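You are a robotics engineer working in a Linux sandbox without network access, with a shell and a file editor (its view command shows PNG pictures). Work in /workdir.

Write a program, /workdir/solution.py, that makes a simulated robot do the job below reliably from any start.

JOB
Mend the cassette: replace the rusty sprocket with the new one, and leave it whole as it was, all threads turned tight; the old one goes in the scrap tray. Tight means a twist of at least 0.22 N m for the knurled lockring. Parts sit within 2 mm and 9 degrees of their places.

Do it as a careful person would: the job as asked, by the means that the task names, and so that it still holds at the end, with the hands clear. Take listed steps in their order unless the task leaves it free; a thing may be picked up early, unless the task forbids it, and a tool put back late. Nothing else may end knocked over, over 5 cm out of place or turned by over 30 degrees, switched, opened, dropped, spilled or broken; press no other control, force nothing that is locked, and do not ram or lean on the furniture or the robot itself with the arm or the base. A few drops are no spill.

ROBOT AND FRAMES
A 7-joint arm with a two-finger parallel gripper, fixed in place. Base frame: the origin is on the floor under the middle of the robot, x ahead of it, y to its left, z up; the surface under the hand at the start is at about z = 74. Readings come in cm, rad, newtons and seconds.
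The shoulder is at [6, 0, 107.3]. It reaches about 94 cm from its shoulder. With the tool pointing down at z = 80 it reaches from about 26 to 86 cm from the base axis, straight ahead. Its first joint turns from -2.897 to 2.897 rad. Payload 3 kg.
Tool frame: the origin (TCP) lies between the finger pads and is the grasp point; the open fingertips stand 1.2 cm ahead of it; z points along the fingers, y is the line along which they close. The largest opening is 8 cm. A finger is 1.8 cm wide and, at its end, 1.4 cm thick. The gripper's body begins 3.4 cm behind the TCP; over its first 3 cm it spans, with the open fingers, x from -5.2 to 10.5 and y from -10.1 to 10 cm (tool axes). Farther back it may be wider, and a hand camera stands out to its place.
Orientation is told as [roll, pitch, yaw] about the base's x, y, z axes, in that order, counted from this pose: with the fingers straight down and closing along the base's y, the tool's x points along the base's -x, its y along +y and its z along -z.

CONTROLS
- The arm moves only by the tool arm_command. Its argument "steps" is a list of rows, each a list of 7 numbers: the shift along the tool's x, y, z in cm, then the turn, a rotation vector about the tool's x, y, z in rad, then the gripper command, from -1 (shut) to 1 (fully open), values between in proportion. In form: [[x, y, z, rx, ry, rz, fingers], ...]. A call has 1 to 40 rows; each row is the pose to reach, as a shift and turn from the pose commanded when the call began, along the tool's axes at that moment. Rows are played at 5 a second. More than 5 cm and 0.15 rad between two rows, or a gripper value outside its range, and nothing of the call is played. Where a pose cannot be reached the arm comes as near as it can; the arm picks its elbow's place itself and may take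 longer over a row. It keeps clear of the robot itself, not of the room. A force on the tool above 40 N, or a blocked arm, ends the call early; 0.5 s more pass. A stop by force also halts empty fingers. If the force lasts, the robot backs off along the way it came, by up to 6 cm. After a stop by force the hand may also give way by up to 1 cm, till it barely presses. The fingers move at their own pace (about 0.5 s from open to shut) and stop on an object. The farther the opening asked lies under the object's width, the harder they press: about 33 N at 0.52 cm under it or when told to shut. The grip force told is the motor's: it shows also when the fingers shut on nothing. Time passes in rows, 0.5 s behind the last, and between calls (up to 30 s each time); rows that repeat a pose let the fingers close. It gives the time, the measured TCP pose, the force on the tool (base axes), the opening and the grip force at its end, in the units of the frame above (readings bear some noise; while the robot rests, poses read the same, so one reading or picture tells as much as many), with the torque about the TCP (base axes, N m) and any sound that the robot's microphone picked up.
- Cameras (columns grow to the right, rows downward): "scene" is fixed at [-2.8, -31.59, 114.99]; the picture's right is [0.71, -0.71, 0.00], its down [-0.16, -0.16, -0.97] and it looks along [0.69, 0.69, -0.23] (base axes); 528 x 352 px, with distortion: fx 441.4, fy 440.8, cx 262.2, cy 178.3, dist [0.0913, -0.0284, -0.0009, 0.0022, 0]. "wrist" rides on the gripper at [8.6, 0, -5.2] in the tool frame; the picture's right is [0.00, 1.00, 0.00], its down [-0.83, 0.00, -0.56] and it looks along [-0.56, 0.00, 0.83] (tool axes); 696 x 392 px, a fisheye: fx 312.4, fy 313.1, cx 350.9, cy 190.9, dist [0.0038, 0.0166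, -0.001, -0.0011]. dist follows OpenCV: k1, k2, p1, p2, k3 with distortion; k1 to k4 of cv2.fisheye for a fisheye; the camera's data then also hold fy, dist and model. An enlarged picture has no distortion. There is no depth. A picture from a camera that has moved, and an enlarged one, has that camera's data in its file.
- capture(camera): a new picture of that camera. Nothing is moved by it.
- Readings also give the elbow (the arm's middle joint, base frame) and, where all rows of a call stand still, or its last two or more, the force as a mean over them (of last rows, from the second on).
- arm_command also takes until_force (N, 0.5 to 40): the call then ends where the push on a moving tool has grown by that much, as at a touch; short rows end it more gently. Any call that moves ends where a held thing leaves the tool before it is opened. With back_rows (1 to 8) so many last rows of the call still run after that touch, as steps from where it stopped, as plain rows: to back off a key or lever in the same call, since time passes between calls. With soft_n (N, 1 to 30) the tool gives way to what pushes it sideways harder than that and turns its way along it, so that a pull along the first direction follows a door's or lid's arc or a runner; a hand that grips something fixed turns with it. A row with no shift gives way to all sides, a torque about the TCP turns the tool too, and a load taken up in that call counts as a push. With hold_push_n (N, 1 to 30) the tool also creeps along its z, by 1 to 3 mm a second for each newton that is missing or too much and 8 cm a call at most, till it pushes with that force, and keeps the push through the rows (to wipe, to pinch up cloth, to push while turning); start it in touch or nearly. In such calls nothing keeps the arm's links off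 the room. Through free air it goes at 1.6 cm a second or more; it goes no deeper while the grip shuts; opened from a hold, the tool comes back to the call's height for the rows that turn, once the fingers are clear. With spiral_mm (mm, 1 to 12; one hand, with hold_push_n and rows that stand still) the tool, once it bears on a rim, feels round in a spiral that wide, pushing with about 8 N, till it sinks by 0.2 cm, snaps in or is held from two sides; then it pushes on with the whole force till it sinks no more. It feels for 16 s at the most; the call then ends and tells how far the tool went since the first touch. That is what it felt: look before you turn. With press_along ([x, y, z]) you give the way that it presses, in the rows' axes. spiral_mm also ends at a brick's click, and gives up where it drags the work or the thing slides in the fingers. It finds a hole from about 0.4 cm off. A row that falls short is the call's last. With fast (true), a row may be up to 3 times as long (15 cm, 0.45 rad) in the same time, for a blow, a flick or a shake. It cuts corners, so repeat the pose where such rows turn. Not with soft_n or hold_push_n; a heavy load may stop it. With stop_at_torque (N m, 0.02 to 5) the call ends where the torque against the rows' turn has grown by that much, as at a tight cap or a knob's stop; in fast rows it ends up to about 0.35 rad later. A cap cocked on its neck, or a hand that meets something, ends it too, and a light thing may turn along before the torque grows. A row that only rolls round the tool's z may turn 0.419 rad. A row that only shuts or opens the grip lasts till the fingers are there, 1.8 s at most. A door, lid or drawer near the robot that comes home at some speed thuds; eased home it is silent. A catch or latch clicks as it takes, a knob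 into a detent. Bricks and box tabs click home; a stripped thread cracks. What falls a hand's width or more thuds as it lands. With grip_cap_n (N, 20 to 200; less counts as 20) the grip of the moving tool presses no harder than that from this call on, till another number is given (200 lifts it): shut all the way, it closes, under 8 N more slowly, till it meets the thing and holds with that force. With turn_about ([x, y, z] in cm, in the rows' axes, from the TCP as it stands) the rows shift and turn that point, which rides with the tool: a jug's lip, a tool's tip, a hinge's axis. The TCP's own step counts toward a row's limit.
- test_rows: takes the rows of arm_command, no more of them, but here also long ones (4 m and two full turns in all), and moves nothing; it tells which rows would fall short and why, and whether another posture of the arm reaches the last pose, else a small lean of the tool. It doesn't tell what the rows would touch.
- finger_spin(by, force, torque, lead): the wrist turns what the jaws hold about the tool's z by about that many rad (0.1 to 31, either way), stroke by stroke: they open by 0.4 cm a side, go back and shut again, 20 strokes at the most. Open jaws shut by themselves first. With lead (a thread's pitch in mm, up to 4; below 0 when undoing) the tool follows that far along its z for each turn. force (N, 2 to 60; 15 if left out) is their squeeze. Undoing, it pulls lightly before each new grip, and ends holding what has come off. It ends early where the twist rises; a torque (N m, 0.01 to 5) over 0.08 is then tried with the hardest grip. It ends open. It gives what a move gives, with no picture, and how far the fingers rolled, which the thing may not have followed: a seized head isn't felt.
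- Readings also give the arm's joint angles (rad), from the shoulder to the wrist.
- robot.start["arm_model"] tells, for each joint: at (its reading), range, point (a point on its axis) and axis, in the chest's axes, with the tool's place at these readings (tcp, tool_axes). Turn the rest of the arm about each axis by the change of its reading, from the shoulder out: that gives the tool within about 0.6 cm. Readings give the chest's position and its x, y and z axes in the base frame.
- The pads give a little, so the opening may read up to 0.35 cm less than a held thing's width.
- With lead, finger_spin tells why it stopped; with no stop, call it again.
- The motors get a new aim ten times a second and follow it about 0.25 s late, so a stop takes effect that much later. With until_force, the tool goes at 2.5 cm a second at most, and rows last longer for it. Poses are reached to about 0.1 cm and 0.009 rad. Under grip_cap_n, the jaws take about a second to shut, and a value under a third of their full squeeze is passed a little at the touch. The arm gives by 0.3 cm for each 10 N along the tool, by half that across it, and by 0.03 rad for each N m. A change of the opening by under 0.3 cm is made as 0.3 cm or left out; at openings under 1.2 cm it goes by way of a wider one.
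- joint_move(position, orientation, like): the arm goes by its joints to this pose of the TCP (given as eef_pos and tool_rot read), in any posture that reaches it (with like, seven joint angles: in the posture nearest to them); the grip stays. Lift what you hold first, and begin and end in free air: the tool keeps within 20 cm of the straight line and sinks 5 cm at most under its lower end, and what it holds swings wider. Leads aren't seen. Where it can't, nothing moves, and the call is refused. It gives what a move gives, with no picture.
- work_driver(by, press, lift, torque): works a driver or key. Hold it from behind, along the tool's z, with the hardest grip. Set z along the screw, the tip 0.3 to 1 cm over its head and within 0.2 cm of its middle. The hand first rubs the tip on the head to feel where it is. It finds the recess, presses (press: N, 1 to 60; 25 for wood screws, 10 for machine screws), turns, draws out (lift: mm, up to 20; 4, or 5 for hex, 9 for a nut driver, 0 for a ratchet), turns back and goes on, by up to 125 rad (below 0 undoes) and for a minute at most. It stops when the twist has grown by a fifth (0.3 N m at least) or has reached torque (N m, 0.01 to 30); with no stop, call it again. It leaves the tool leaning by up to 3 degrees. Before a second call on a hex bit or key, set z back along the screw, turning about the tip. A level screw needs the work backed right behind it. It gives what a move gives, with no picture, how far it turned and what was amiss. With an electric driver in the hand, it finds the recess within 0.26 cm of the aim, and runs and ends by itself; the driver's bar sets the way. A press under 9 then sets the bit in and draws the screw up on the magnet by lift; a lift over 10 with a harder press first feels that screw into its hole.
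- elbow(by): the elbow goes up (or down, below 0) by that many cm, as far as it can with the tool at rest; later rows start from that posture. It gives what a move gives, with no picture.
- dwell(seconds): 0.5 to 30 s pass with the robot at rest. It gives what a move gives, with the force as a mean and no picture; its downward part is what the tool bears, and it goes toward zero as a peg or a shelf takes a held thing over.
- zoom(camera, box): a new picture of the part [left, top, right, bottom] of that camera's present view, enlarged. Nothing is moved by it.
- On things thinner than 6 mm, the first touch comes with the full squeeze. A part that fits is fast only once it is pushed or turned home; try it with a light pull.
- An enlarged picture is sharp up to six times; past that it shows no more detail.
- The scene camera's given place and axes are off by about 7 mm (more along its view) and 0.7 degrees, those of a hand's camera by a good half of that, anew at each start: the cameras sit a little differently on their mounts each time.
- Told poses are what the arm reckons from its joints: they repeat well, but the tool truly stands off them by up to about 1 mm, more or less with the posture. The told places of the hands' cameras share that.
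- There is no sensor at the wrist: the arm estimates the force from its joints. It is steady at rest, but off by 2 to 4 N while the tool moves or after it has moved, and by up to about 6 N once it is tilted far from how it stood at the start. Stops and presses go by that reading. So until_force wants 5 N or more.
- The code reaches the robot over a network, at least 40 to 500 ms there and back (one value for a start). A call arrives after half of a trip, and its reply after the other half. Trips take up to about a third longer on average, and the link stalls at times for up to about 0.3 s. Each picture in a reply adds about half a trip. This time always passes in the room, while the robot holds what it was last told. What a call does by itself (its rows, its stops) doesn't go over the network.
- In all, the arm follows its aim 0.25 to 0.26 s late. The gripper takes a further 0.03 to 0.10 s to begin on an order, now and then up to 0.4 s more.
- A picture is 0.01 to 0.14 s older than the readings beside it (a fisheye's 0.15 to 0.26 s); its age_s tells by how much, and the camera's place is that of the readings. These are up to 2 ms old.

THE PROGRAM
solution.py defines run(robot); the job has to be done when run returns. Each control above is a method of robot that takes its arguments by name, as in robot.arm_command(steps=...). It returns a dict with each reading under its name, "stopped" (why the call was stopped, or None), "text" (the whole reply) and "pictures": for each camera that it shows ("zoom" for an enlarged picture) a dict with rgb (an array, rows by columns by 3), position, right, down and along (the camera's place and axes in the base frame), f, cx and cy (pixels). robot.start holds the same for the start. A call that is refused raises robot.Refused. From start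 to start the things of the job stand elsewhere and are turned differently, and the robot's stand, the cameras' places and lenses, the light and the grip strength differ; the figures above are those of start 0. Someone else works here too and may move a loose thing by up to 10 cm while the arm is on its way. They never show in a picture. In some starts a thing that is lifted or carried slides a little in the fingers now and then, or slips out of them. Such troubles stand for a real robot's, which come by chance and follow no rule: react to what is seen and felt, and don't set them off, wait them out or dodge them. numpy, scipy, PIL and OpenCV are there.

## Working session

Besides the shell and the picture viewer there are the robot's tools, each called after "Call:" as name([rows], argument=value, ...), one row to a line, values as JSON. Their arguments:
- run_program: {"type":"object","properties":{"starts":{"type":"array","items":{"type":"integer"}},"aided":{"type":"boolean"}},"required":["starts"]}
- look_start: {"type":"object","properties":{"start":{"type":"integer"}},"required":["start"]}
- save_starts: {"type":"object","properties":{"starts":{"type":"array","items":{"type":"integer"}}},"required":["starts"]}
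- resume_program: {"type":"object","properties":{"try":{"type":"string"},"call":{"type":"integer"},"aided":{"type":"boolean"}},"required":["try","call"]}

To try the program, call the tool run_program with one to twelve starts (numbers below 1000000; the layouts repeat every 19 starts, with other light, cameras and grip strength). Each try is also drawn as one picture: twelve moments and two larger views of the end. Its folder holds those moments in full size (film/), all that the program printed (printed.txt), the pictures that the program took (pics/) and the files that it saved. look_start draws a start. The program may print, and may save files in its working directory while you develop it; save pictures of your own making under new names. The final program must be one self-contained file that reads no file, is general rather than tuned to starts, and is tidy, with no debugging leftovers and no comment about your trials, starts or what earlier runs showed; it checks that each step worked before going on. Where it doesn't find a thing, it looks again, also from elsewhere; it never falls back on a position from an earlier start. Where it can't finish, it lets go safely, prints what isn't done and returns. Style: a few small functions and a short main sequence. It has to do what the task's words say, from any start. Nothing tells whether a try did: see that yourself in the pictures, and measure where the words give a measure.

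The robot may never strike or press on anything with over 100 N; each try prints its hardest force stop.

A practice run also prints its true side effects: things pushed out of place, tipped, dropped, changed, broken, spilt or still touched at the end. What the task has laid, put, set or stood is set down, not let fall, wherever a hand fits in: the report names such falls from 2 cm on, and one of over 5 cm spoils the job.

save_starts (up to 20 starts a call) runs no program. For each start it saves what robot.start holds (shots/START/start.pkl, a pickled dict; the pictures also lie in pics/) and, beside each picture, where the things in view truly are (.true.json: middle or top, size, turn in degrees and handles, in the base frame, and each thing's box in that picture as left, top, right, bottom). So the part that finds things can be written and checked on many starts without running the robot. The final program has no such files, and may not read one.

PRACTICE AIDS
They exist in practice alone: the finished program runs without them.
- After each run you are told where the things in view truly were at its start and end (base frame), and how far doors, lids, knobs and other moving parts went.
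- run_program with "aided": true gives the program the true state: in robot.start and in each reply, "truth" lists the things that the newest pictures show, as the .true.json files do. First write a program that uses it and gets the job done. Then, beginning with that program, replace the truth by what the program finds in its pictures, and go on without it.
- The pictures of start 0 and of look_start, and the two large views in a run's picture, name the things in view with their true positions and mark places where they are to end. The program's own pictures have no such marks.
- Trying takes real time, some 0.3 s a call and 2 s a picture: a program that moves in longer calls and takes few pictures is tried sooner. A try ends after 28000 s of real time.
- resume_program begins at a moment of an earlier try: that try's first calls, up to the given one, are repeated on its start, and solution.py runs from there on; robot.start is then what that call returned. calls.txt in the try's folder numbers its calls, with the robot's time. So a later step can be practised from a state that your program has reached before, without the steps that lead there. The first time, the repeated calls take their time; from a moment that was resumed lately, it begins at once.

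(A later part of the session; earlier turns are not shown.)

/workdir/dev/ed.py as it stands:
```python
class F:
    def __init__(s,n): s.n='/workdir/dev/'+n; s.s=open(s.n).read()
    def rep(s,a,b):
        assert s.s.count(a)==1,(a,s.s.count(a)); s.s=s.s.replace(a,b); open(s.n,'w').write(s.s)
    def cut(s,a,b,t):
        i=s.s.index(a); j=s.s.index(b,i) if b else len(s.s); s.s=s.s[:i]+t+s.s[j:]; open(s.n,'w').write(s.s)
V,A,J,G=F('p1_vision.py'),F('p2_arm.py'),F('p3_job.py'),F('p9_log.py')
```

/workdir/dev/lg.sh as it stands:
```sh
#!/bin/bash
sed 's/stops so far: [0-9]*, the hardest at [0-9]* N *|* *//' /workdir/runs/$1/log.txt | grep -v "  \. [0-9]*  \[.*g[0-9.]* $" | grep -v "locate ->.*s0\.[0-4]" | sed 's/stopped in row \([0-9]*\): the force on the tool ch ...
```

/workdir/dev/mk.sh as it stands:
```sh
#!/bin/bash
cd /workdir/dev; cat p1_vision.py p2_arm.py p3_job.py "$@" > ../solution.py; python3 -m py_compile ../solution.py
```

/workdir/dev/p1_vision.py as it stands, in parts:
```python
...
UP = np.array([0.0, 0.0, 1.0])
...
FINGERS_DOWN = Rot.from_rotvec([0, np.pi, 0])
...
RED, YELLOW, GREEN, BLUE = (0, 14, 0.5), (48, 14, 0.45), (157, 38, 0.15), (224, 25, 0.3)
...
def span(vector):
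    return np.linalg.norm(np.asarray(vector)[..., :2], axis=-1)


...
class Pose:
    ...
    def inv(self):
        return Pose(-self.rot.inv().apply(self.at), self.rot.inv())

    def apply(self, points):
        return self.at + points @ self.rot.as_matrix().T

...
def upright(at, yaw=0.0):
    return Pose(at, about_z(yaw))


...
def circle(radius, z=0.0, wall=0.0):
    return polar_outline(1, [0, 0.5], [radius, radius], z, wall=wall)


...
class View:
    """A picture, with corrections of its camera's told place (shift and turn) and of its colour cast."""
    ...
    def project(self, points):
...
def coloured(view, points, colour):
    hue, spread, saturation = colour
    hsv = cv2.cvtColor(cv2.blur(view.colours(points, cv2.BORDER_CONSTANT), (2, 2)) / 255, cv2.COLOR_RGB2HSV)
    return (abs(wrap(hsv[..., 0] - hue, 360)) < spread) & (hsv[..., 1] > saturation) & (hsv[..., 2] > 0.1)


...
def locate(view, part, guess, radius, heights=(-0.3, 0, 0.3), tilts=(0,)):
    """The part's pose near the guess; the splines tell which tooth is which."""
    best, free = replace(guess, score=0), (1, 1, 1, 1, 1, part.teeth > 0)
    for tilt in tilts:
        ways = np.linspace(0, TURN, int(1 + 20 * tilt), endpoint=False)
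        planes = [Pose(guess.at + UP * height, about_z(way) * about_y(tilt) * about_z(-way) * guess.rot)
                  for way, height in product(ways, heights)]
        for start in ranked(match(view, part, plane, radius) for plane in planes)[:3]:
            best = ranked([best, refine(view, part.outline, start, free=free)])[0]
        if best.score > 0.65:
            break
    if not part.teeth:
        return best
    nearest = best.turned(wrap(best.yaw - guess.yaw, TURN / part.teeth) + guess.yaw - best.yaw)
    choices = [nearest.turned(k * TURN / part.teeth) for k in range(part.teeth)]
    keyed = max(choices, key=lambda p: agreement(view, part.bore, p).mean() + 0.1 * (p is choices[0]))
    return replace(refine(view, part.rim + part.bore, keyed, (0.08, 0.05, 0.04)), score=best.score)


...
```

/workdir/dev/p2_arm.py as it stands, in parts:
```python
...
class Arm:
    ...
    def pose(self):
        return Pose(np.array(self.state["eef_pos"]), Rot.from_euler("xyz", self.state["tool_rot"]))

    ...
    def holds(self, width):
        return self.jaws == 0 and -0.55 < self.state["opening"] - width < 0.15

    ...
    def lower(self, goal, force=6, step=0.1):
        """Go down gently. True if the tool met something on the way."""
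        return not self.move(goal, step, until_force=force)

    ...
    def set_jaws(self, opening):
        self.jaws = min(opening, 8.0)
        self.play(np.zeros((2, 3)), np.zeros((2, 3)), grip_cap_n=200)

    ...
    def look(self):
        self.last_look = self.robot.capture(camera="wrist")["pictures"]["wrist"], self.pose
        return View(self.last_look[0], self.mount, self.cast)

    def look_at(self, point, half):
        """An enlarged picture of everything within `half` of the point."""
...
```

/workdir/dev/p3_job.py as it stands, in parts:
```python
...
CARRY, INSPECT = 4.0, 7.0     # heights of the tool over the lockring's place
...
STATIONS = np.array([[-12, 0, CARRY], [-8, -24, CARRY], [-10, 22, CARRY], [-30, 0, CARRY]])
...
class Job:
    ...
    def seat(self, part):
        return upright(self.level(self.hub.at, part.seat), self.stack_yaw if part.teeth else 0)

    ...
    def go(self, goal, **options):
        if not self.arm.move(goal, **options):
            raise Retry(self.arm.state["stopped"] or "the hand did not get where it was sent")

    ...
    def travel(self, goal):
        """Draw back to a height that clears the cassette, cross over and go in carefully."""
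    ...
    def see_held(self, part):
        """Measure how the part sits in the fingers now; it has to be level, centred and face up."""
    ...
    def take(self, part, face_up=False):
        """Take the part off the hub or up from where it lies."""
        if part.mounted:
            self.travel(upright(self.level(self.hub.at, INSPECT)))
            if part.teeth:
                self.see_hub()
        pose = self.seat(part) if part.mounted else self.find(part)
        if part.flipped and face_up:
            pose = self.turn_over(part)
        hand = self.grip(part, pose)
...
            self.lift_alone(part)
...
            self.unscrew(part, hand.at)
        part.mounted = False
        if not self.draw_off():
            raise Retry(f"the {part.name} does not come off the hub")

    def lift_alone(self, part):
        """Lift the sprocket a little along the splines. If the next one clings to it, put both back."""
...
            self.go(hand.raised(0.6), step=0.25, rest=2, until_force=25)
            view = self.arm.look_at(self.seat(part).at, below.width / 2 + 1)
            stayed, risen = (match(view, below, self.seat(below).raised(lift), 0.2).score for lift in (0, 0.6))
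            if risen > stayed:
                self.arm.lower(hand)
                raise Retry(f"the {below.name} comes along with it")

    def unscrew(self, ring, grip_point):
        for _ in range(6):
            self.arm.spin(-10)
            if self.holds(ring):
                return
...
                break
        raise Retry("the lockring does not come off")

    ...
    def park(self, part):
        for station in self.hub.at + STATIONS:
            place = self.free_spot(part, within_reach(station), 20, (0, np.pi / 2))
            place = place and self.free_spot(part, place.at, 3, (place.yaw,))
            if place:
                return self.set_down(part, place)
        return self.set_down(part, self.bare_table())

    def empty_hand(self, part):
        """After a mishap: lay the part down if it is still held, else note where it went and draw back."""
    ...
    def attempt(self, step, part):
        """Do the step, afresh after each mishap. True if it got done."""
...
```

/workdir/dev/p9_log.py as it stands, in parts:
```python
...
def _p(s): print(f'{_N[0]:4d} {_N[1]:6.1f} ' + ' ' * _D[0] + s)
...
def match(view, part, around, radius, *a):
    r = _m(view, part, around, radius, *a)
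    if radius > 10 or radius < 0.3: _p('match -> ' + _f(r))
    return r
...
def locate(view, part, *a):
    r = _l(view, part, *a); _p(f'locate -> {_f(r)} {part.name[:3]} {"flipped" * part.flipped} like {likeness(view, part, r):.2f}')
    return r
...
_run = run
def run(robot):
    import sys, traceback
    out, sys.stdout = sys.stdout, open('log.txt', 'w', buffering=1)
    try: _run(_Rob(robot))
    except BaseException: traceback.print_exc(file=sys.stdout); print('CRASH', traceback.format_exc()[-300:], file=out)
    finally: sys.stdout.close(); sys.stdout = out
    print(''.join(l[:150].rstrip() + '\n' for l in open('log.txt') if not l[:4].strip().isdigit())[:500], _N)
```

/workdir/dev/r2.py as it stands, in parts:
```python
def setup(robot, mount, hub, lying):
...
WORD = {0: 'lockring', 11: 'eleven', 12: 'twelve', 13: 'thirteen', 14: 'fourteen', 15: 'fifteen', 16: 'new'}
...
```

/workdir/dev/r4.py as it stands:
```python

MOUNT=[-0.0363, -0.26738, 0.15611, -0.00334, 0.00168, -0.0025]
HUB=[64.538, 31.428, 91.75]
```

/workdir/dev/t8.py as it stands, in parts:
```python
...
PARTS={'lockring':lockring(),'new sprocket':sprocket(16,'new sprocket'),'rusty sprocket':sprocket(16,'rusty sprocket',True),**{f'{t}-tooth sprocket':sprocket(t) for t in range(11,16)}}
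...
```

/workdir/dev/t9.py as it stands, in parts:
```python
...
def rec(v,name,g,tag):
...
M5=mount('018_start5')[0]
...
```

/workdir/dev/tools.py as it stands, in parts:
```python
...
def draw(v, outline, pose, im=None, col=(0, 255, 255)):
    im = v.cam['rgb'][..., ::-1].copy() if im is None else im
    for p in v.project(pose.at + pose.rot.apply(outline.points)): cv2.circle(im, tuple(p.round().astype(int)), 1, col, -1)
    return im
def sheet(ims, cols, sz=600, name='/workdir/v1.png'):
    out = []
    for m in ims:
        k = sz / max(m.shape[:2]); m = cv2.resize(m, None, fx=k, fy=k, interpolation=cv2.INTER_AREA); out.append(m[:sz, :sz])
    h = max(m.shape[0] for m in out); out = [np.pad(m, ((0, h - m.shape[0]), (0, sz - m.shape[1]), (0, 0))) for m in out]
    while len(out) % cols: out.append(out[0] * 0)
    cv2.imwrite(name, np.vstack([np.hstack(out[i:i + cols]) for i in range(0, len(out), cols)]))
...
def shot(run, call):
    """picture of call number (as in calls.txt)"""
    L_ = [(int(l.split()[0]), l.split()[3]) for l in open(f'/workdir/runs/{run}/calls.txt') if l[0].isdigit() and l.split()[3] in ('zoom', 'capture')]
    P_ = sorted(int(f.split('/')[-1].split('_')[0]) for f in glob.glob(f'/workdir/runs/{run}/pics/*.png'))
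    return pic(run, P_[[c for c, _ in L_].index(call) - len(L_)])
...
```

```bash
cd /workdir/dev; python3 - <<'E'
from ed import *
J.rep('''        if not part.teeth and span(hand.at - self.hub.at) < 0.3 and not part.flipped:
            self.unscrew(part, hand.at)
        elif part.mounted:
            self.lift_alone(part)
''','''        if part.teeth and np.linalg.norm(pose.at - self.seat(part).at) < 0.25:
            self.lift_alone(part)
        elif not part.teeth and not part.flipped and span(hand.at - self.hub.at) < 0.3:
            self.unscrew(part, hand.at)
''')
J.rep('''        hand, below = self.arm.pose, self.parts[self.parts.index(part) + 1]
        if below.mounted:
''','''        hand = self.arm.pose
        for below in (other for other in self.parts if other.mounted and other.teeth == part.teeth + 1):
''')
J.rep('''            if self.holds(ring):
                return
            self.go(upright(grip_point, self.arm.pose.yaw))
''','''            if self.holds(ring):
                return
            if self.arm.jaws == 0 or self.arm.lower(upright(grip_point, self.arm.pose.yaw), force=10):
                break
''')
s=open('r2.py').read()
s=s[:s.index("def run(robot)")]
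open('r2.py','w').write(s)
E
cat > r3.py <<'E'


def run(robot):
    job = setup(robot, MOUNT, HUB, [])
    ring = job.parts[0]; ring.mounted = False
    g = upright(np.array([37, 39.5, 74.8]))
    for yaw, off in ((0, [0, 0, 7.3]), (1.57, [0, 0, 7.3]), (0, [7, 0, 24]), (0, [0, 0, 2.5])):
        job.travel(upright(g.at + off, yaw)); job.arm.look_at(g.at, 6.5); _p('PIC')
    job.travel(upright(job.hub.at + STATIONS[3])); job.arm.look(); _p('PIC')
E
./mk.sh r2.py r4.py r3.py p9_log.py; tail -2 ../runs/026_start5/calls.txt
```

```text
409 851.0 s capture
410 851.4 s captureTraceback (most recent call last):
  File "<stdin>", line 25, in <module>
ValueError: substring not found
```

Call:
resume_program(try="026_start5", call=406, aided=false)

```text
start 5: the program ran to its end; ended at 897 s after 19 calls; force stops 1, the hardest at 41 N; side effects: none; picture: runs/027_start5/film.png
truly, at the start (base frame, cm): new sprocket middle [70.6, 14.4, 76.4], turned -90.0 degrees; fifteen tooth sprocket middle [64.6, 31.4, 88.9], turned -90.0 degrees; fourteen tooth sprocket middle [64.6, 31.4, 89.4], turned -90.0 degrees; thirteen tooth sprocket middle [64.6, 31.4, 89.8], turned -90.0 degrees; twelve tooth sprocket middle [64.6, 31.4, 90.3], turned -90.0 degrees; eleven tooth sprocket middle [64.6, 31.4, 90.8], turned -90.0 degrees; knurled lockring middle [64.6, 31.4, 91.2], turned -90.0 degrees; rusty sprocket middle [64.6, 31.4, 88.4], turned -90.0 degrees; scrap tray top [57.6, 7.4, 75.8], turned 90.0 degrees; scrap tray middle [57.6, 7.4, 76.8], turned -90.0 degrees
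truly, at the end (base frame, cm): 
 [19, 896.9]
```

```bash
cd /workdir/dev; cat > t10.py <<'E'
from t9 import *
ims=[]
for l in open('/workdir/runs/027_start5/log.txt'):
    if 'PIC' in l:
        c=int(l.split()[0]); v=View(shot('027_start5',406+c),M5); g=upright(np.array([37,39.5,74.8]))
        if 'fish' in str(v.cam.get('model')): print([sh(match(v,replace(PARTS['lockring'],flipped=f),upright(np.array([44,31,75.15])),24,0.1)) for f in (0,1)]); continue
        rec(v,'lockring',g,c)
        f=replace(PARTS['lockring'],flipped=True); p=locate(v,f,g,3,H,T)
        im=draw(v,f.outline,p,np.clip(v.cam['rgb'][...,::-1]*1.6,0,255).astype(np.uint8)); uv=v.project(p.at).astype(int); ims.append(im[max(0,uv[1]-170):uv[1]+170,max(0,uv[0]-170):uv[0]+170])
sheet(ims,4,420)
E
python3 t10.py
```

```text
6 lockr  | [37.759 39.479 74.698] yaw -0.0 tilt 1.0 sc 0.59 like 0.70 | [37.763 39.482 74.719] yaw 0.0 tilt 0.2 sc 0.87 like 0.91 1.5s
10 lockr  | [37.743 39.528 74.633] yaw 0.2 tilt 1.8 sc 0.59 like 0.68 | [37.744 39.493 74.722] yaw 0.2 tilt 0.5 sc 0.88 like 0.91 1.5s
13 lockr  | [37.758 39.474 74.885] yaw 0.0 tilt 2.8 sc 0.74 like 0.80 | [37.741 39.47  74.769] yaw -0.0 tilt 0.5 sc 0.89 like 0.91 0.4s
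16 lockr  | [37.688 39.51  74.792] yaw -0.0 tilt 1.5 sc 0.45 like 0.57 | [37.758 39.507 74.715] yaw -0.0 tilt 0.6 sc 0.70 like 0.81 1.6s
['[37.6  39.3  75.15] yaw 0.0 tilt 0.0 sc 0.89', '[37.6  39.3  75.15] yaw 0.0 tilt 0.0 sc 0.89']
```

View /workdir/v1.png

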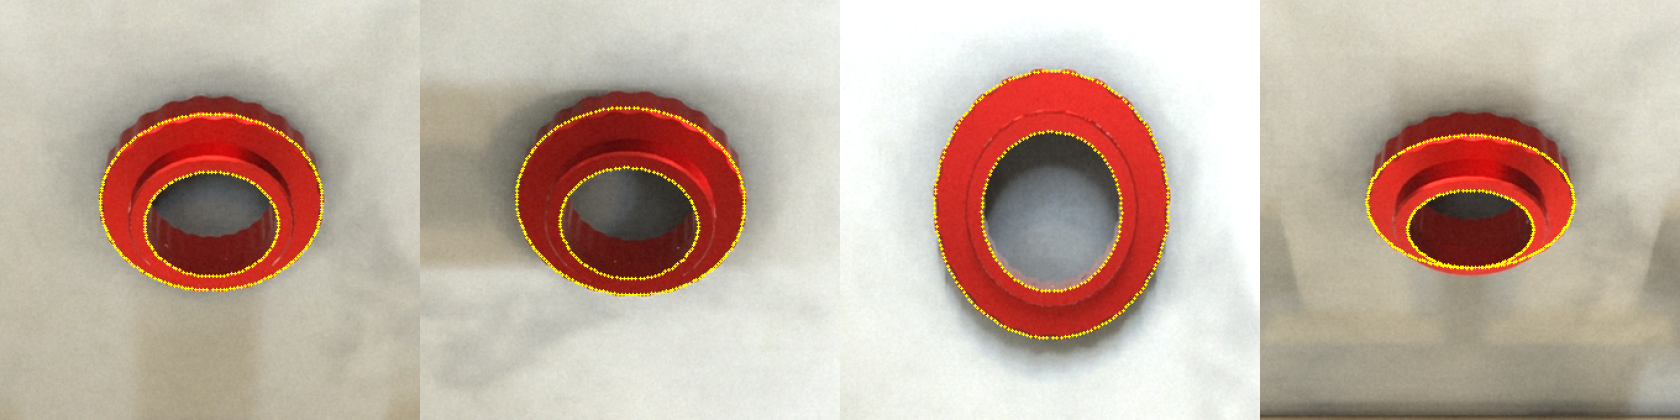

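```bash
cd /workdir/dev; python3 - <<'E'
from ed import *
V.rep('''    if not part.teeth:
        return best
''','''    if not part.teeth:
        red = coloured(view, best.apply(circle(1.7).points)[None], RED).mean() > 0.4
        return replace(best, score=best.score * red)
''')
E
cat > r3.py <<'E'


ATTEMPTS = 7
def truth(robot, job, part):
    t = [t for t in robot.capture(camera='scene').get('truth', []) if WORD[part.teeth] in t['name'] and 'centre' in t]
    return t and ((np.array(t[0]['centre']) - job.hub.at).round(1).tolist(), t[0]['tilt'])


def drop(robot, job, part, at, vel, height=CARRY):
    def get(part):
        job.take(part, True); job.travel(upright(job.hub.at + STATIONS[0] + UP * 3, job.arm.pose.yaw)); job.see_held(part)
    if not job.holds(part) and not job.attempt(get, part):
        _p(f'RES {part.teeth} not taken'); return False
    at, vel = job.hub.at + [*at, height], np.array([*vel, 0.0])
    job.travel(upright(at - 3 * vel, 0.17))
    into = (job.arm.pose.rot * FINGERS_DOWN).inv()
    rows = [[*into.apply(vel * min(i, 4)), 0, 0, 0, -1 if i < 2 else 1] for i in range(1, 7)]
    job.arm.state = robot.arm_command(steps=rows); job.arm.set_jaws(0)
    t = truth(robot, job, part)
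    _p(f'RES DROP {part.teeth} {(at - job.hub.at).round(1).tolist()} -> {t}')
    job.empty_hand(part); n = _N[0]; t0 = _time.time()
    ok = job.attempt(get, part)
    _p(f'RES   {ok} calls {_N[0] - n} {_time.time() - t0:.0f}s then {truth(robot, job, part)}')
    return ok


def run(robot):
    job = setup(robot, MOUNT, HUB, LYING)
    last = None; lost = []
    for i, at, vel, h in DROPS:
        part = job.parts[i]
        if part in lost: continue
        if last is not None and last is not part and job.holds(last): job.park(last)
        if not drop(robot, job, part, at, vel, h): lost.append(part)
        last = part
E
cat >> r4.py <<'E'
LYING=[(51.3,18.0),(51.8,25.0),(52,32.4),(52.1,40.2)]
E
cat > r5.py <<'E'
DROPS=[(3,(0.1,0.1),(0,0),7),(3,(-7,-4),(0,0),4),(3,(-5,12),(0,0),4),(3,(-6,0),(-2.5,0),4),(2,(-6,0),(2.5,0),6),(2,(0,-9),(0,0),4),(7,(6,-17),(0,0),2),(7,(2,-8),(0,0),4),(1,(-12,-3),(0,0),4),(1,(-3,-2),(2,1),6),(0,(0,0),(0,0),3),(0,(-9,-8),(0,0),4),(0,(-3,0),(0,0),4)]
E
./mk.sh r2.py r4.py r5.py r3.py p9_log.py
```

```text
(no output)
```

Call:
resume_program(try="018_start5", call=88, aided=true)

```text
start 5: the program ran to its end; ended at 3355 s after 849 calls; force stops 0; side effects: none; picture: runs/028_start5/film.png
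truly, at the start (base frame, cm): new sprocket middle [70.6, 14.4, 76.4], turned -90.0 degrees; fifteen tooth sprocket middle [64.6, 31.4, 88.9], turned -90.0 degrees; fourteen tooth sprocket middle [64.6, 31.4, 89.4], turned -90.0 degrees; thirteen tooth sprocket middle [64.6, 31.4, 89.8], turned -90.0 degrees; twelve tooth sprocket middle [64.6, 31.4, 90.3], turned -90.0 degrees; eleven tooth sprocket middle [64.6, 31.4, 90.8], turned -90.0 degrees; knurled lockring middle [64.6, 31.4, 91.2], turned -90.0 degrees; rusty sprocket middle [64.6, 31.4, 88.4], turned -90.0 degrees; scrap tray top [57.6, 7.4, 75.8], turned 90.0 degrees; scrap tray middle [57.6, 7.4, 76.8], turned -90.0 degrees
truly, at the end (base frame, cm): new sprocket middle [52.7, 40.8, 75.6], turned 120.0 degrees; fifteen tooth sprocket middle [64.6, 31.4, 88.9], turned -89.0 degrees; fourteen tooth sprocket middle [64.6, 31.4, 89.4], turned -89.0 degrees; thirteen tooth sprocket middle [59.6, 43.8, 76.2], turned -71.0 degrees; twelve tooth sprocket middle [51.9, 32.5, 75.6], turned -140.0 degrees; eleven tooth sprocket middle [58.5, 27.5, 76.4], turned -154.0 degrees; knurled lockring middle [57.2, 31.9, 76.0], turned 138.0 degrees; rusty sprocket middle [64.6, 31.4, 88.4], turned -89.0 degrees; scrap tray top [57.6, 7.4, 75.8], turned 90.0 degrees; rear hub in its axle vice middle [64.6, 31.4, 83.7], turned -89.0 degrees; cassette work board middle [64.6, 31.4, 75.1], turned -90.0 degrees; scrap tray middle [57.6, 7.4, 76.8], turned -90.0 degrees; cassette leaflet middle [92.6, 28.3, 87.3], turned -89.0 degrees
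get, 13-tooth sprocket: the fingers met something beside the 13-tooth sprocket
get, 13-tooth sprocket: the fingers met something beside the 13-tooth sprocket
get, 13-tooth sprocket: the fingers met something beside the 13-tooth sprocket
get, 13-tooth sprocket: the fingers met something beside the 13-tooth sprocket
get, 13-tooth sprocket: the fingers met something beside the 13-tooth sprocket
get, 13-tooth sprocket: the fingers met something beside the 13-tooth sprocket
get, 13-tooth sprocket: th [849, 3354.5]
```

```bash
cd /workdir/dev; ./lg.sh 028_start5 150 | grep "RES\|!!\|reach\|Error\|turn_over\|limit" | head -80
```

```text
  16  299.6 RES DROP 13 [0.1, 0.1, 7.0] -> ([0.9, 0.2, -1.0], 28)
  30  330.8 RES   True calls 11 33s then ([-11.8, 0.1, 6.0], 0)
  34  337.8 RES DROP 13 [-7.0, -4.0, 4.0] -> ([-6.7, -4.0, -15.7], 15)
  52  375.7 RES   True calls 15 25s then ([-12.0, 0.1, 6.0], 5)
  56  383.0 RES DROP 13 [-5.0, 12.0, 4.0] -> ([-4.9, 12.4, -15.5], 16)
  67  422.1  !! Retry in grip: the fingers met something beside the 13T
  73  434.0  !! Retry in grip: the fingers met something beside the 13T
  81  453.9  !! Retry in grip: the fingers met something beside the 13T
  89  473.2  !! Retry in grip: the fingers met something beside the 13T
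  99  502.3  !! Retry in grip: the fingers met something beside the 13T
 107  522.4  !! Retry in grip: the fingers met something beside the 13T
 115  542.8  !! Retry in grip: the fingers met something beside the 13T
 118  545.6 RES   False calls 59 126s then ([-4.9, 12.4, -15.5], 16)
 134  582.3 RES DROP 12 [-6.0, 0.0, 6.0] -> ([-9.2, -0.3, -16.2], 0)
 154  642.2  !! Retry in see_held: the 12T does not sit well in the fingers
 176  687.0 RES   True calls 39 108s then ([-11.9, 0.1, 5.8], 1)
 180  694.4 RES DROP 12 [0.0, -9.0, 4.0] -> ([-0.0, -8.7, -15.7], 15)
 194  728.5 RES   True calls 11 29s then ([-11.9, -0.0, 5.8], 0)
 220  794.5 RES DROP 16 [6.0, -17.0, 2.0] -> ([6.1, -17.0, -15.3], 0)
 233  825.7 RES   True calls 10 28s then ([-11.9, 0.1, 5.8], 1)
 237  833.9 RES DROP 16 [2.0, -8.0, 4.0] -> ([2.1, -7.8, -15.2], 21)
 252  894.8  !! Retry in see_held: the new does not sit well in the fingers
 275  950.2 RES   True calls 35 111s then ([-11.9, 0.1, 6.0], 1)
 301 1010.1 RES DROP 11 [-12.0, -3.0, 4.0] -> ([-11.9, -3.0, -15.8], 8)
 309 1034.8  !! Retry in grip: the fingers met something beside the 11T
 323 1060.1 RES   True calls 19 38s then ([-11.9, -0.0, 5.8], 1)
 327 1067.5 RES DROP 11 [-3.0, -2.0, 6.0] -> ([-5.8, -3.5, -15.3], 25)
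 716 2857.3 RES   False calls 386 2167s then ([-5.8, -3.5, -15.3], 25)
 732 2895.3 RES DROP 0 [3.0] -> ([0.1, -0.0, -0.2], 0)
 754 3141.2 RES   True calls 19 435s then ([-11.9, -0.1, 5.7], 0)
 758 3150.5 RES DROP 0 [-9.0, -8.0, 4.0] -> ([-8.9, -7.9, -15.8], 0)
 771 3173.7 RES   True calls 10 18s then ([-12.0, 0.1, 5.8], 1)
 775 3180.6 RES DROP 0 [-3.0, 0.0, 4.0] -> ([-7.3, 0.5, -15.8], 180)
 787 3207.0 turn_over lockring
 794 3233.5   !! Retry in grip: the fingers met something beside the lockring
 800 3247.2 turn_over lockring
 806 3269.1   !! Retry in grip: the fingers met something beside the lockring
 810 3274.1 turn_over lockring
 814 3285.8   !! Retry in grip: the fingers met something beside the lockring
 818 3290.9 turn_over lockring
 822 3302.6   !! Retry in grip: the fingers met something beside the lockring
 826 3307.5 turn_over lockring
 830 3318.8   !! Retry in grip: the fingers met something beside the lockring
 834 3323.7 turn_over lockring
 838 3335.2   !! Retry in grip: the fingers met something beside the lockring
 842 3340.1 turn_over lockring
 846 3351.7   !! Retry in grip: the fingers met something beside the lockring
 849 3354.5 RES   False calls 71 182s then ([-7.3, 0.5, -15.8], 180)
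```

```bash
cd /workdir/dev; wc -l p1_vision.py p2_arm.py p3_job.py; cat p1_vision.py
```

```text
  404 p1_vision.py
   99 p2_arm.py
  449 p3_job.py
  952 total
"""Replace the rusty sprocket of a cassette. Lengths are in cm, angles in rad."""
from dataclasses import dataclass, replace
from itertools import product

import cv2
import numpy as np
from scipy.ndimage import gaussian_filter1d
from scipy.optimize import least_squares
from scipy.spatial.transform import Rotation as Rot

UP = np.array([0.0, 0.0, 1.0])
FLAT = np.array([1.0, 1.0, 0.0])
TURN = 2 * np.pi

# The robot
FINGERS_DOWN = Rot.from_rotvec([0, np.pi, 0])
FINGERTIP, FINGER_WIDTH = 1.2, 1.8
SHOULDER = np.array([6.0, 0.0, 107.3])
REACH = 77.5
TABLE_Z = 74.0
HAND_BOX = [-10.5, -10.1, 3.4], [5.2, 10.1, np.inf]
HAND_CORNERS = np.array([[-10.4, 0, 4], *product((-3.3, 3.3), (-10.1, 10.1), [3.4])])

# The work; heights count from the top of the tight lockring
RIM, NUT, VICE, RAILS, MAT, TABLE = -0.7, -0.5, -14.75, -15.55, -16.35, -17.75
SPACING, PLATE, RING_BORE, SPROCKET_BORE = 0.475, 0.2, 1.17, 1.645
THREAD_PITCH_MM = 1.1
TRAY_FLOOR, TRAY_HEIGHT = 0.4, 2.8
HALF_SPLINE = TURN / 18

# Colours as hue and its spread in degrees, and the least saturation
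RED, YELLOW, GREEN, BLUE = (0, 14, 0.5), (48, 14, 0.45), (157, 38, 0.15), (224, 25, 0.3)


class Retry(Exception):
    """A step went wrong in a way that another attempt may mend."""


def wrap(angle, period=TURN):
    return (angle + period / 2) % period - period / 2


def about_y(angle):
    return Rot.from_rotvec([0, angle, 0])


def about_z(angle):
    return Rot.from_rotvec(UP * angle)


def span(vector):
    return np.linalg.norm(np.asarray(vector)[..., :2], axis=-1)


@dataclass
class Pose:
    at: np.ndarray
    rot: Rot
    score: float = 0.0

    @property
    def yaw(self):
        return self.rot.as_euler("xyz")[2]

    @property
    def axis(self):
        return self.rot.apply(UP)

    @property
    def tilt(self):
        return np.arccos(np.clip(self.axis[2], -1, 1))

    def __add__(self, shift):
        return Pose(self.at + shift, self.rot)

    def __mul__(self, other):
        return Pose(self.apply(other.at), self.rot * other.rot)

    def inv(self):
        return Pose(-self.rot.inv().apply(self.at), self.rot.inv())

    def apply(self, points):
        return self.at + points @ self.rot.as_matrix().T

    def raised(self, distance):
        return self + self.axis * distance

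    def turned(self, angle):
        return Pose(self.at, self.rot * about_z(angle))


def upright(at, yaw=0.0):
    return Pose(at, about_z(yaw))


def ranked(poses):
    return sorted(poses, key=lambda pose: -pose.score)


# ---------------------------------------------------------------- outlines

@dataclass
class Outline:
    """Edge points and their normals, in the axes of a part's top face."""
    points: np.ndarray
    normals: np.ndarray
    walls: np.ndarray    # depth of a wall that looks like the top face, so that its foot makes the edge

    def __add__(self, other):
        return Outline(np.r_[self.points, other.points], np.r_[self.normals, other.normals],
                       np.r_[self.walls, other.walls])


def polar_outline(repeats, phases, radii, z=0.0, step=0.07, wall=0.0):
    """A closed curve of mirrored lobes, given by its radii over half a lobe (phases 0 to 0.5)."""
    a = np.linspace(0, TURN, 4000)
    curve = np.interp(abs(wrap(a * repeats / TURN, 1)), phases, radii) * np.exp(1j * a)
    length = np.r_[0, np.cumsum(abs(np.diff(curve)))]
    s = np.arange(step / 2, length[-1] - 0.02, step)
    p = np.interp(s, length, curve)
    n = -1j * (np.interp(s + 0.02, length, curve) - np.interp(s - 0.02, length, curve))
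    return Outline(np.c_[p.real, p.imag, 0 * s + z], np.c_[n.real, n.imag, 0 * s] / abs(n)[:, None], 0 * s + wall)


def circle(radius, z=0.0, wall=0.0):
    return polar_outline(1, [0, 0.5], [radius, radius], z, wall=wall)


HALF_LOBE = np.linspace(0, 0.5, 11)
TOOTH = np.array([.17, .17, .14, .07, -.075, -.222, -.293, -.338, -.367, -.385, -.39])
WORN_TOOTH = np.array([.165, .15, .06, -.08, -.215, -.28, -.328, -.355, -.375, -.385, -.39])
SPLINE = np.array([.11, .11, 0, 0])
FREEHUB = circle(1.495, RIM) + polar_outline(6, HALF_LOBE, 0.747 / np.cos((0.5 - HALF_LOBE) * TURN / 6), NUT)
HUB_SHAPE = np.vstack([circle(radius, z).points[::8] for radius, z in
                       ((1, 0.2), (4.5, -4.2), (3, -6), (2, -8), (3, -10.5), (3.5, -12.5))])


@dataclass(eq=False)
class Part:
    name: str
    teeth: int
    rim: Outline
    hole: Outline
    width: float
    thickness: float           # of its rim
    collar: float              # how far its spacer or thread stands out under the rim
    seat: float                # height of its top face when it is in place
    bite: float                # how far the fingertips reach down its rim
    pose: Pose = None          # where it was last seen, left or lost
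    mounted: bool = True
    flipped: bool = False

    @property
    def height(self):
        """From what it lies on to the top of its rim."""
        return self.thickness + self.collar * (not self.flipped)

    @property
    def bore(self):
        return replace(self.hole, points=self.hole.points + UP * self.collar * self.flipped)

    @property
    def outline(self):
        """The edges that look the same from tooth to tooth."""
        return self.rim if self.teeth else self.rim + self.bore

    def grip(self, lean):
        """The tool's pose in the part's axes; a leaning fingertip's lower corner stays above the part's foot."""
        corner = FINGER_WIDTH / 2 * np.sin(lean)
        depth = min(self.bite, self.height - 0.05 - abs(corner))
        return Pose(np.array([corner, 0, -depth]), about_y(-lean)).raised(FINGERTIP)

    def wall_grips(self):
        """The tool's poses with one finger in a sprocket's bore."""
        middle = (self.width / 2 + SPROCKET_BORE - 0.2) / 2
        return [self.grip(0) + [0, side * middle, 0] for side in (1, -1) if self.teeth]


def sprocket(teeth, name=None, rusty=False):
    pitch_radius = 0.635 / np.sin(np.pi / teeth)
    rim = polar_outline(teeth, HALF_LOBE, pitch_radius + (WORN_TOOTH if rusty else TOOTH), wall=PLATE * rusty)
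    splines = polar_outline(9, [0, 0.31, 0.335, 0.5], SPROCKET_BORE + SPLINE, step=0.04, wall=SPACING * rusty)
    return Part(name or f"{teeth}-tooth sprocket", teeth, rim, splines, width=2 * pitch_radius + 0.18,
                thickness=PLATE, collar=SPACING - PLATE, seat=RIM - SPACING * (teeth - 11), bite=0.37)


def lockring():
    return Part("lockring", 0, circle(1.99, z=-0.07, wall=0.56), circle(RING_BORE), width=4.0,
                thickness=0.7, collar=0.45, seat=0.0, bite=0.55)


# ---------------------------------------------------------------- seeing

class View:
    """A picture, with corrections of its camera's told place (shift and turn) and of its colour cast."""

    def __init__(self, picture, mount=np.zeros(6), cast=1):
        self.cam, self.mount = picture, mount
        self.rgb = (picture["rgb"] / cast).astype(np.float32)
        self.axes = np.array([picture["right"], picture["down"], picture["along"]])

    def project(self, points):
        cam = self.cam
        p = ((points - cam["position"]) @ self.axes.T - self.mount[:3]) @ Rot.from_rotvec(self.mount[3:]).as_matrix()
        r = span(p) + 1e-9
        if cam.get("model") == "fisheye":
            t = np.arctan2(r, p[..., 2])
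            t = t * np.polyval([*cam["dist"][::-1], 1], np.minimum(t * t, 2))
        else:
            t = r / np.maximum(p[..., 2], 1e-3)
        return p[..., :2] * (t / r)[..., None] * [cam["f"], cam.get("fy", cam["f"])] + [cam["cx"], cam["cy"]]

    def colours(self, points, border=cv2.BORDER_REPLICATE):
        uv = self.project(points).astype(np.float32)
        return cv2.remap(self.rgb, uv, None, cv2.INTER_LINEAR, borderMode=border)

    def place(self, outline, pose):
        points, normals = pose.apply(outline.points), pose.rot.apply(outline.normals)
        facing = np.sum(normals * (self.cam["position"] - points), axis=1) > 0
        return points - np.outer(facing * outline.walls, pose.axis), normals

    def edges(self, outline, pose, reach):
        """The sharpest edge within reach of each outline point: pixels, cm per pixel across it, strength."""
        points, normals = self.place(outline, pose)
        offsets, step = np.linspace(-1.4 * reach, 1.4 * reach, 41, retstep=True)
        shades = np.sqrt(self.colours(points[:, None] + offsets[:, None] * normals[:, None]))
        slope = np.linalg.norm(gaussian_filter1d(shades, max(1, 0.01 / step), axis=1, order=1), axis=2) / step
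        best = np.argmax(slope * np.exp(-0.5 * (offsets / reach) ** 2), axis=1)
        uv = self.project(points)
        across = (self.project(points + 0.01 * np.cross(pose.axis, normals)) - uv)[:, ::-1] * [1, -1]
        across *= 0.01 / np.sum(across * (self.project(points + 0.01 * normals) - uv), axis=1, keepdims=True)
        strength = slope[np.arange(len(best)), best]
        return self.project(points + offsets[best, None] * normals), across, strength / np.hypot(strength, 10)

    def misfit(self, outline, pose, edges):
        return np.sum((self.project(self.place(outline, pose)[0]) - edges[0]) * edges[1], axis=1)


def grid(centre, half, step):
    ticks = np.arange(-round(half / step), round(half / step) + 1) * step
    x, y = np.meshgrid(ticks, ticks)
    return centre + np.dstack([x, y, 0 * x])


def colour_cast(picture):
    """The tint of a picture that shows mostly grey things."""
    pixels = picture["rgb"][picture["rgb"].min(axis=2) > 40].astype(float)
    return np.median(pixels / pixels.mean(axis=1, keepdims=True), axis=0)


def coloured(view, points, colour):
    hue, spread, saturation = colour
    hsv = cv2.cvtColor(cv2.blur(view.colours(points, cv2.BORDER_CONSTANT), (2, 2)) / 255, cv2.COLOR_RGB2HSV)
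    return (abs(wrap(hsv[..., 0] - hue, 360)) < spread) & (hsv[..., 1] > saturation) & (hsv[..., 2] > 0.1)


def match(view, part, around, radius, step=0.07, avoid=()):
    """Slide and turn the outline in the plane of the pose `around` to where edges agree with it best."""
    outline, size = part.outline, span(part.outline.points).max()
    depth = UP * outline.points[0, 2]
    plane = around.apply(grid(depth, radius + size, step))
    shades = cv2.GaussianBlur(np.sqrt(view.colours(plane)), (0, 0), 0.8)
    slope = cv2.Sobel(shades, -1, 1, 0, scale=1 / 8) + 1j * cv2.Sobel(shades, -1, 0, 1, scale=1 / 8)
    field = (slope ** 2).sum(2) / ((abs(slope) ** 2).sum(2) + 0.05)
    field = np.dstack([field.real, field.imag]).astype(np.float32)
    k, best = int(np.ceil(size / step)), Pose(around.at, around.rot, -1)
    places = plane[k:-k, k:-k] - depth
    allowed = np.prod([span(places - point) > 1.5 for point in avoid], axis=0)
    for yaw in np.arange(-5, 5) * TURN / part.teeth / 10 if part.teeth else [0]:
        cells = np.rint(about_z(yaw).apply(outline.points) / step).astype(int) + k
        twice = 2 * (np.arctan2(outline.normals[:, 1], outline.normals[:, 0]) + yaw)
        stamp = np.zeros((2 * k + 1, 2 * k + 1, 2), np.float32)
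        np.add.at(stamp, (cells[:, 1], cells[:, 0]), np.c_[np.cos(twice), np.sin(twice)] / len(twice))
        _, score, _, (col, row) = cv2.minMaxLoc(cv2.matchTemplate(field, stamp, cv2.TM_CCORR) * allowed)
        if score > best.score:
            best = Pose(places[row, col], around.rot * about_z(yaw), score)
    return best


def refine(view, outline, pose, reaches=(0.2, 0.14, 0.1, 0.06, 0.04), free=(1, 1, 1, 1, 1, 1)):
    """Fit the pose (x, y, z and turns about them, as far as free) to the edges; its weaker sectors give the score."""
    def moved(q):
        return Pose(pose.at + (q * free)[:3], Rot.from_rotvec((q * free)[3:]) * pose.rot)

    for reach in reaches:
        edges = view.edges(outline, pose, reach)
        fit = least_squares(lambda q: np.r_[view.misfit(outline, moved(q), edges) * edges[2], 0.05 * q],
                            np.zeros(6), loss="cauchy", f_scale=reach / 4, max_nfev=8)
        pose = moved(fit.x)
    sectors = [sector.mean() for sector in np.array_split(agreement(view, outline, pose), 8)]
    return replace(pose, score=np.mean(sorted(sectors)[:5]))


def agreement(view, outline, pose):
    """How well each point of the outline lies on a sharp edge, from 0 to 1."""
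    edges = view.edges(outline, pose, 0.08)
    return edges[2] * np.exp(-(view.misfit(outline, pose, edges) / 0.035) ** 4)


def likeness(view, part, pose):
    return agreement(view, part.rim + part.bore, pose).mean()


def locate(view, part, guess, radius, heights=(-0.3, 0, 0.3), tilts=(0,)):
    """The part's pose near the guess; the splines tell which tooth is which."""
    best, free = replace(guess, score=0), (1, 1, 1, 1, 1, part.teeth > 0)
    for tilt in tilts:
        ways = np.linspace(0, TURN, int(1 + 20 * tilt), endpoint=False)
        planes = [Pose(guess.at + UP * height, about_z(way) * about_y(tilt) * about_z(-way) * guess.rot)
                  for way, height in product(ways, heights)]
        for start in ranked(match(view, part, plane, radius) for plane in planes)[:3]:
            best = ranked([best, refine(view, part.outline, start, free=free)])[0]
        if best.score > 0.65:
            break
    if not part.teeth:
        red = coloured(view, best.apply(circle(1.7).points)[None], RED).mean() > 0.4
        return replace(best, score=best.score * red)
    nearest = best.turned(wrap(best.yaw - guess.yaw, TURN / part.teeth) + guess.yaw - best.yaw)
    choices = [nearest.turned(k * TURN / part.teeth) for k in range(part.teeth)]
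    keyed = max(choices, key=lambda p: agreement(view, part.bore, p).mean() + 0.1 * (p is choices[0]))
    return replace(refine(view, part.rim + part.bore, keyed, (0.08, 0.05, 0.04)), score=best.score)


def mount_from(views, poses, top):
    """The hand camera's correction, and the lockring's middle, from several views of its bore."""
    bore = circle(RING_BORE)
    edges = [view.edges(bore, pose, 0.05) for view, pose in zip(views, poses)]

    def misfits(q):
        centre = np.r_[q[6:], top]
        return np.concatenate([View(v.cam, q[:6]).misfit(bore, Pose(centre, about_z(p.yaw)), e) * e[2]
                               for v, p, e in zip(views, poses, edges)] + [0.1 * q[:3], 8 * q[3:6]])

    fit = least_squares(misfits, np.r_[np.zeros(6), poses[0].at[:2]])
    fit = least_squares(misfits, fit.x, loss="cauchy", f_scale=0.03)
    return fit.x[:6], np.r_[fit.x[6:], top], np.median(abs(fit.fun))


def blobs(mask, points, least_area, step):
    """The mask's patches, largest first, as (middle, (long side, short side), direction of the long side)."""
    found = []
    for contour in cv2.findContours(mask.astype(np.uint8), cv2.RETR_EXTERNAL, cv2.CHAIN_APPROX_NONE)[0]:
        (col, row), sides, degrees = cv2.minAreaRect(contour)
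        if cv2.contourArea(contour) * step ** 2 >= least_area:
            direction = np.radians(degrees + 90 * (sides[1] > sides[0]))
            found.append((points[0, 0] + [col * step, row * step, 0], np.sort(sides)[::-1] * step, direction))
    return sorted(found, key=lambda blob: -blob[1].prod())


def spot_lockring(view):
    """A red patch at the lockring's height that stands over the blue vice, or None."""
    points = grid(np.array([50, 0, TABLE_Z - TABLE]), 80, 0.2)
    blue = points[coloured(view, points + UP * VICE, BLUE)]
    for middle, sides, _ in blobs(coloured(view, points, RED), points, 5, 0.2):
        if sides[0] < 10 and np.sum(span(blue - middle) < 8) * 0.2 ** 2 > 20:
            return middle
    return None


def spot_tray(view, hub):
    """The middle of the yellow tray and the direction of its long side, or None."""
    points = grid(hub + UP * MAT, 50, 0.1)
    yellow = coloured(view, points, YELLOW) & coloured(view, points + UP * TRAY_HEIGHT, YELLOW)
    yellow = cv2.morphologyEx(yellow.astype(np.uint8), cv2.MORPH_CLOSE, np.ones((9, 9)))
    yellow = cv2.morphologyEx(yellow, cv2.MORPH_OPEN, np.ones((13, 13)))
    for middle, sides, direction in blobs(yellow, points, 40, 0.1):
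        return Pose(middle, about_z(direction), float(np.allclose(sides, [12, 9], atol=1)))
    return None


def clearance(hand, hub):
    """The least gap between the hand's body, on its way in along its axis, and the hub or the mat."""
    points = hand.inv().apply(hub + HUB_SHAPE)
    gap = np.linalg.norm(points - np.clip(points, *HAND_BOX), axis=1).min()
    return min(gap, hand.apply(HAND_CORNERS)[:, 2].min() - hub[2] - MAT)


def finger_clutter(view, part, pose, hand):
    """The share of the ground beside the part, under the open fingers, that is not bare mat."""
    beside = part.width / 2 - abs((hand.inv() * pose).at[1]) + np.linspace(0.3, 3.1, 15)
    x, y = np.meshgrid(np.linspace(-1.2, 1.2, 13), np.r_[-beside[::-1], beside])
    points = hand.apply(np.dstack([x, y, 0 * x - FINGERTIP]))
    return np.mean((span(points - pose.at) > part.width / 2) & ~coloured(view, points, GREEN))


def spot_free_mat(view, part, yaw, hub):
    """The places in reach where the part and the opening fingers have bare green mat under them."""
    points, nearby = grid(hub + UP * MAT, 45, 0.2), grid(np.zeros(3), 6, 0.2) @ about_z(yaw).as_matrix()
    green = cv2.medianBlur(coloured(view, points, GREEN).astype(np.uint8), 3)
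    fingers = (abs(nearby[..., 0]) < 1.5) & (abs(nearby[..., 1]) < part.width / 2 + 2.6)
    free = cv2.erode(green, (fingers | (span(nearby) < part.width / 2 + 0.9)).astype(np.uint8)) > 0
    return points[free & (span(points - SHOULDER) < REACH - 0.5)]


def spot_bare_table(view, near):
    """The place near the point that lies farthest from any edge, if the hand has room there; else None."""
    points = grid(near, 25, 0.2)
    shades = cv2.GaussianBlur(np.sqrt(view.colours(points, cv2.BORDER_CONSTANT)), (0, 0), 1)
    smooth = cv2.morphologyEx(shades, cv2.MORPH_GRADIENT, np.ones((5, 5))).max(axis=2) < 1.5
    bare = (smooth & (shades.max(axis=2) > 3) & ~coloured(view, points, GREEN)).astype(np.uint8)
    room = 0.2 * cv2.distanceTransform(bare, cv2.DIST_L2, 5) * (span(points - near) < 12)
    return points.reshape(-1, 3)[room.argmax()] if room.max() > 8 else None
```

```bash
cd /workdir/dev; cat p2_arm.py
```

```text
# ---------------------------------------------------------------- moving

def heading(pose):
    """The tool's yaw, counted so that the wrist's stop lies where the count wraps round."""
    return wrap(pose.yaw - np.pi / 2) + np.pi / 2


def within_reach(point):
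    out = (point - SHOULDER) * FLAT
    return point - out * max(0, 1 - (REACH - 1) / span(out))


class Arm:
    """Moves the tool to poses in the base frame (upright means fingers down) and takes the pictures."""

    def __init__(self, robot):
        self.robot, self.state = robot, robot.start
        self.jaws = 8.0
        self.mount = np.zeros(6)
        self.cast = colour_cast(robot.start["pictures"]["wrist"])
        self.last_look = robot.start["pictures"]["wrist"], self.pose

    @property
    def pose(self):
        return Pose(np.array(self.state["eef_pos"]), Rot.from_euler("xyz", self.state["tool_rot"]))

    def can_turn_to(self, pose):
        low, high = self.robot.start["arm_model"]["range"][6]
        return low + 0.3 < self.state["joint angles"][6] + heading(self.pose) - heading(pose) < high - 0.3

    def holds(self, width):
        return self.jaws == 0 and -0.55 < self.state["opening"] - width < 0.15

    def play(self, shifts, turns, **options):
        """Play rows of shifts and turns given in base axes. True if something stopped them."""
        into_tool = (self.pose.rot * FINGERS_DOWN).inv()
        rows = np.c_[into_tool.apply(shifts), into_tool.apply(turns), np.full(len(shifts), self.jaws / 4 - 1)]
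        self.state = self.robot.arm_command(steps=rows.tolist(), **options)
        return self.state["stopped"] is not None

    def move(self, goal, step=3.0, rest=0, **options):
        """Go straight to the pose. True if the tool got there."""
        here = self.pose
        shift, turn = goal.at - here.at, (goal.rot * here.rot.inv()).as_rotvec()
        if abs(heading(goal) - heading(here)) > 3:
            halfway = upright(here.at + shift / 2, (heading(goal) + heading(here)) / 2)
            return self.move(halfway, step, **options) and self.move(goal, step, rest, **options)
        count = int(min(max(np.linalg.norm(shift) / step, np.linalg.norm(turn) / 0.14) + 1, 40 - rest))
        share = np.minimum(np.arange(1, count + rest + 1) / count, 1)[:, None]
        stopped = self.play(share * shift, share * turn, **options)
        return not stopped and np.linalg.norm(goal.at - self.pose.at) < 1

    def settle(self, goal, within):
        """Take out the last millimetres of error, unless something holds the tool off."""
        for _ in range(4):
            if within < abs(goal.at - self.pose.at).max() and np.linalg.norm(self.state["wrist_force"]) < 6:
                self.move(goal)

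    def lower(self, goal, force=6, step=0.1):
        """Go down gently. True if the tool met something on the way."""
        return not self.move(goal, step, until_force=force)

    def wiggle(self, radius, twist):
        """Circle and twist a little under a light push."""
        t = np.linspace(0, 1, 17)[1:, None]
        swell = np.minimum(1, 4 * np.minimum(t, 1 - t))
        self.play(radius * swell * np.c_[np.cos(2 * TURN * t), np.sin(2 * TURN * t), 0 * t],
                  twist * swell * np.sin(3 * TURN * t) * UP, hold_push_n=5)

    def drag(self, shift):
        """Move sideways with a light grip, pressing down."""
        down = (self.pose.rot * FINGERS_DOWN).inv().apply(-UP)
        self.play(np.linspace(shift / 10, shift, 10), np.zeros((10, 3)),
                  hold_push_n=8, press_along=down.tolist(), grip_cap_n=20)

    def set_jaws(self, opening):
        self.jaws = min(opening, 8.0)
        self.play(np.zeros((2, 3)), np.zeros((2, 3)), grip_cap_n=200)

    def spin(self, by, **options):
        """Screw down, or below 0 undo, what lies between the fingers. Gives why that stopped."""
        self.state = self.robot.finger_spin(by=by, lead=float(np.copysign(THREAD_PITCH_MM, by)), force=40, **options)
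        self.jaws = 0 if self.state["gripper_force"] > 5 else self.state["opening"]
        return self.state["stopped"] or ""

    def look(self):
        self.last_look = self.robot.capture(camera="wrist")["pictures"]["wrist"], self.pose
        return View(self.last_look[0], self.mount, self.cast)

    def look_at(self, point, half):
        """An enlarged picture of everything within `half` of the point."""
        picture, then = self.last_look
        uv = View(picture, self.mount).project((then * self.pose.inv()).apply(point + circle(half).points))
        size = np.array(picture["rgb"].shape[1::-1])
        low = np.clip(uv.min(0) - 5, 0, size - 40)
        box = [int(v) for v in (*low, *np.clip(uv.max(0) + 5, low + 40, size))]
        return View(self.robot.zoom(camera="wrist", box=box)["pictures"]["zoom"], self.mount, self.cast)
```

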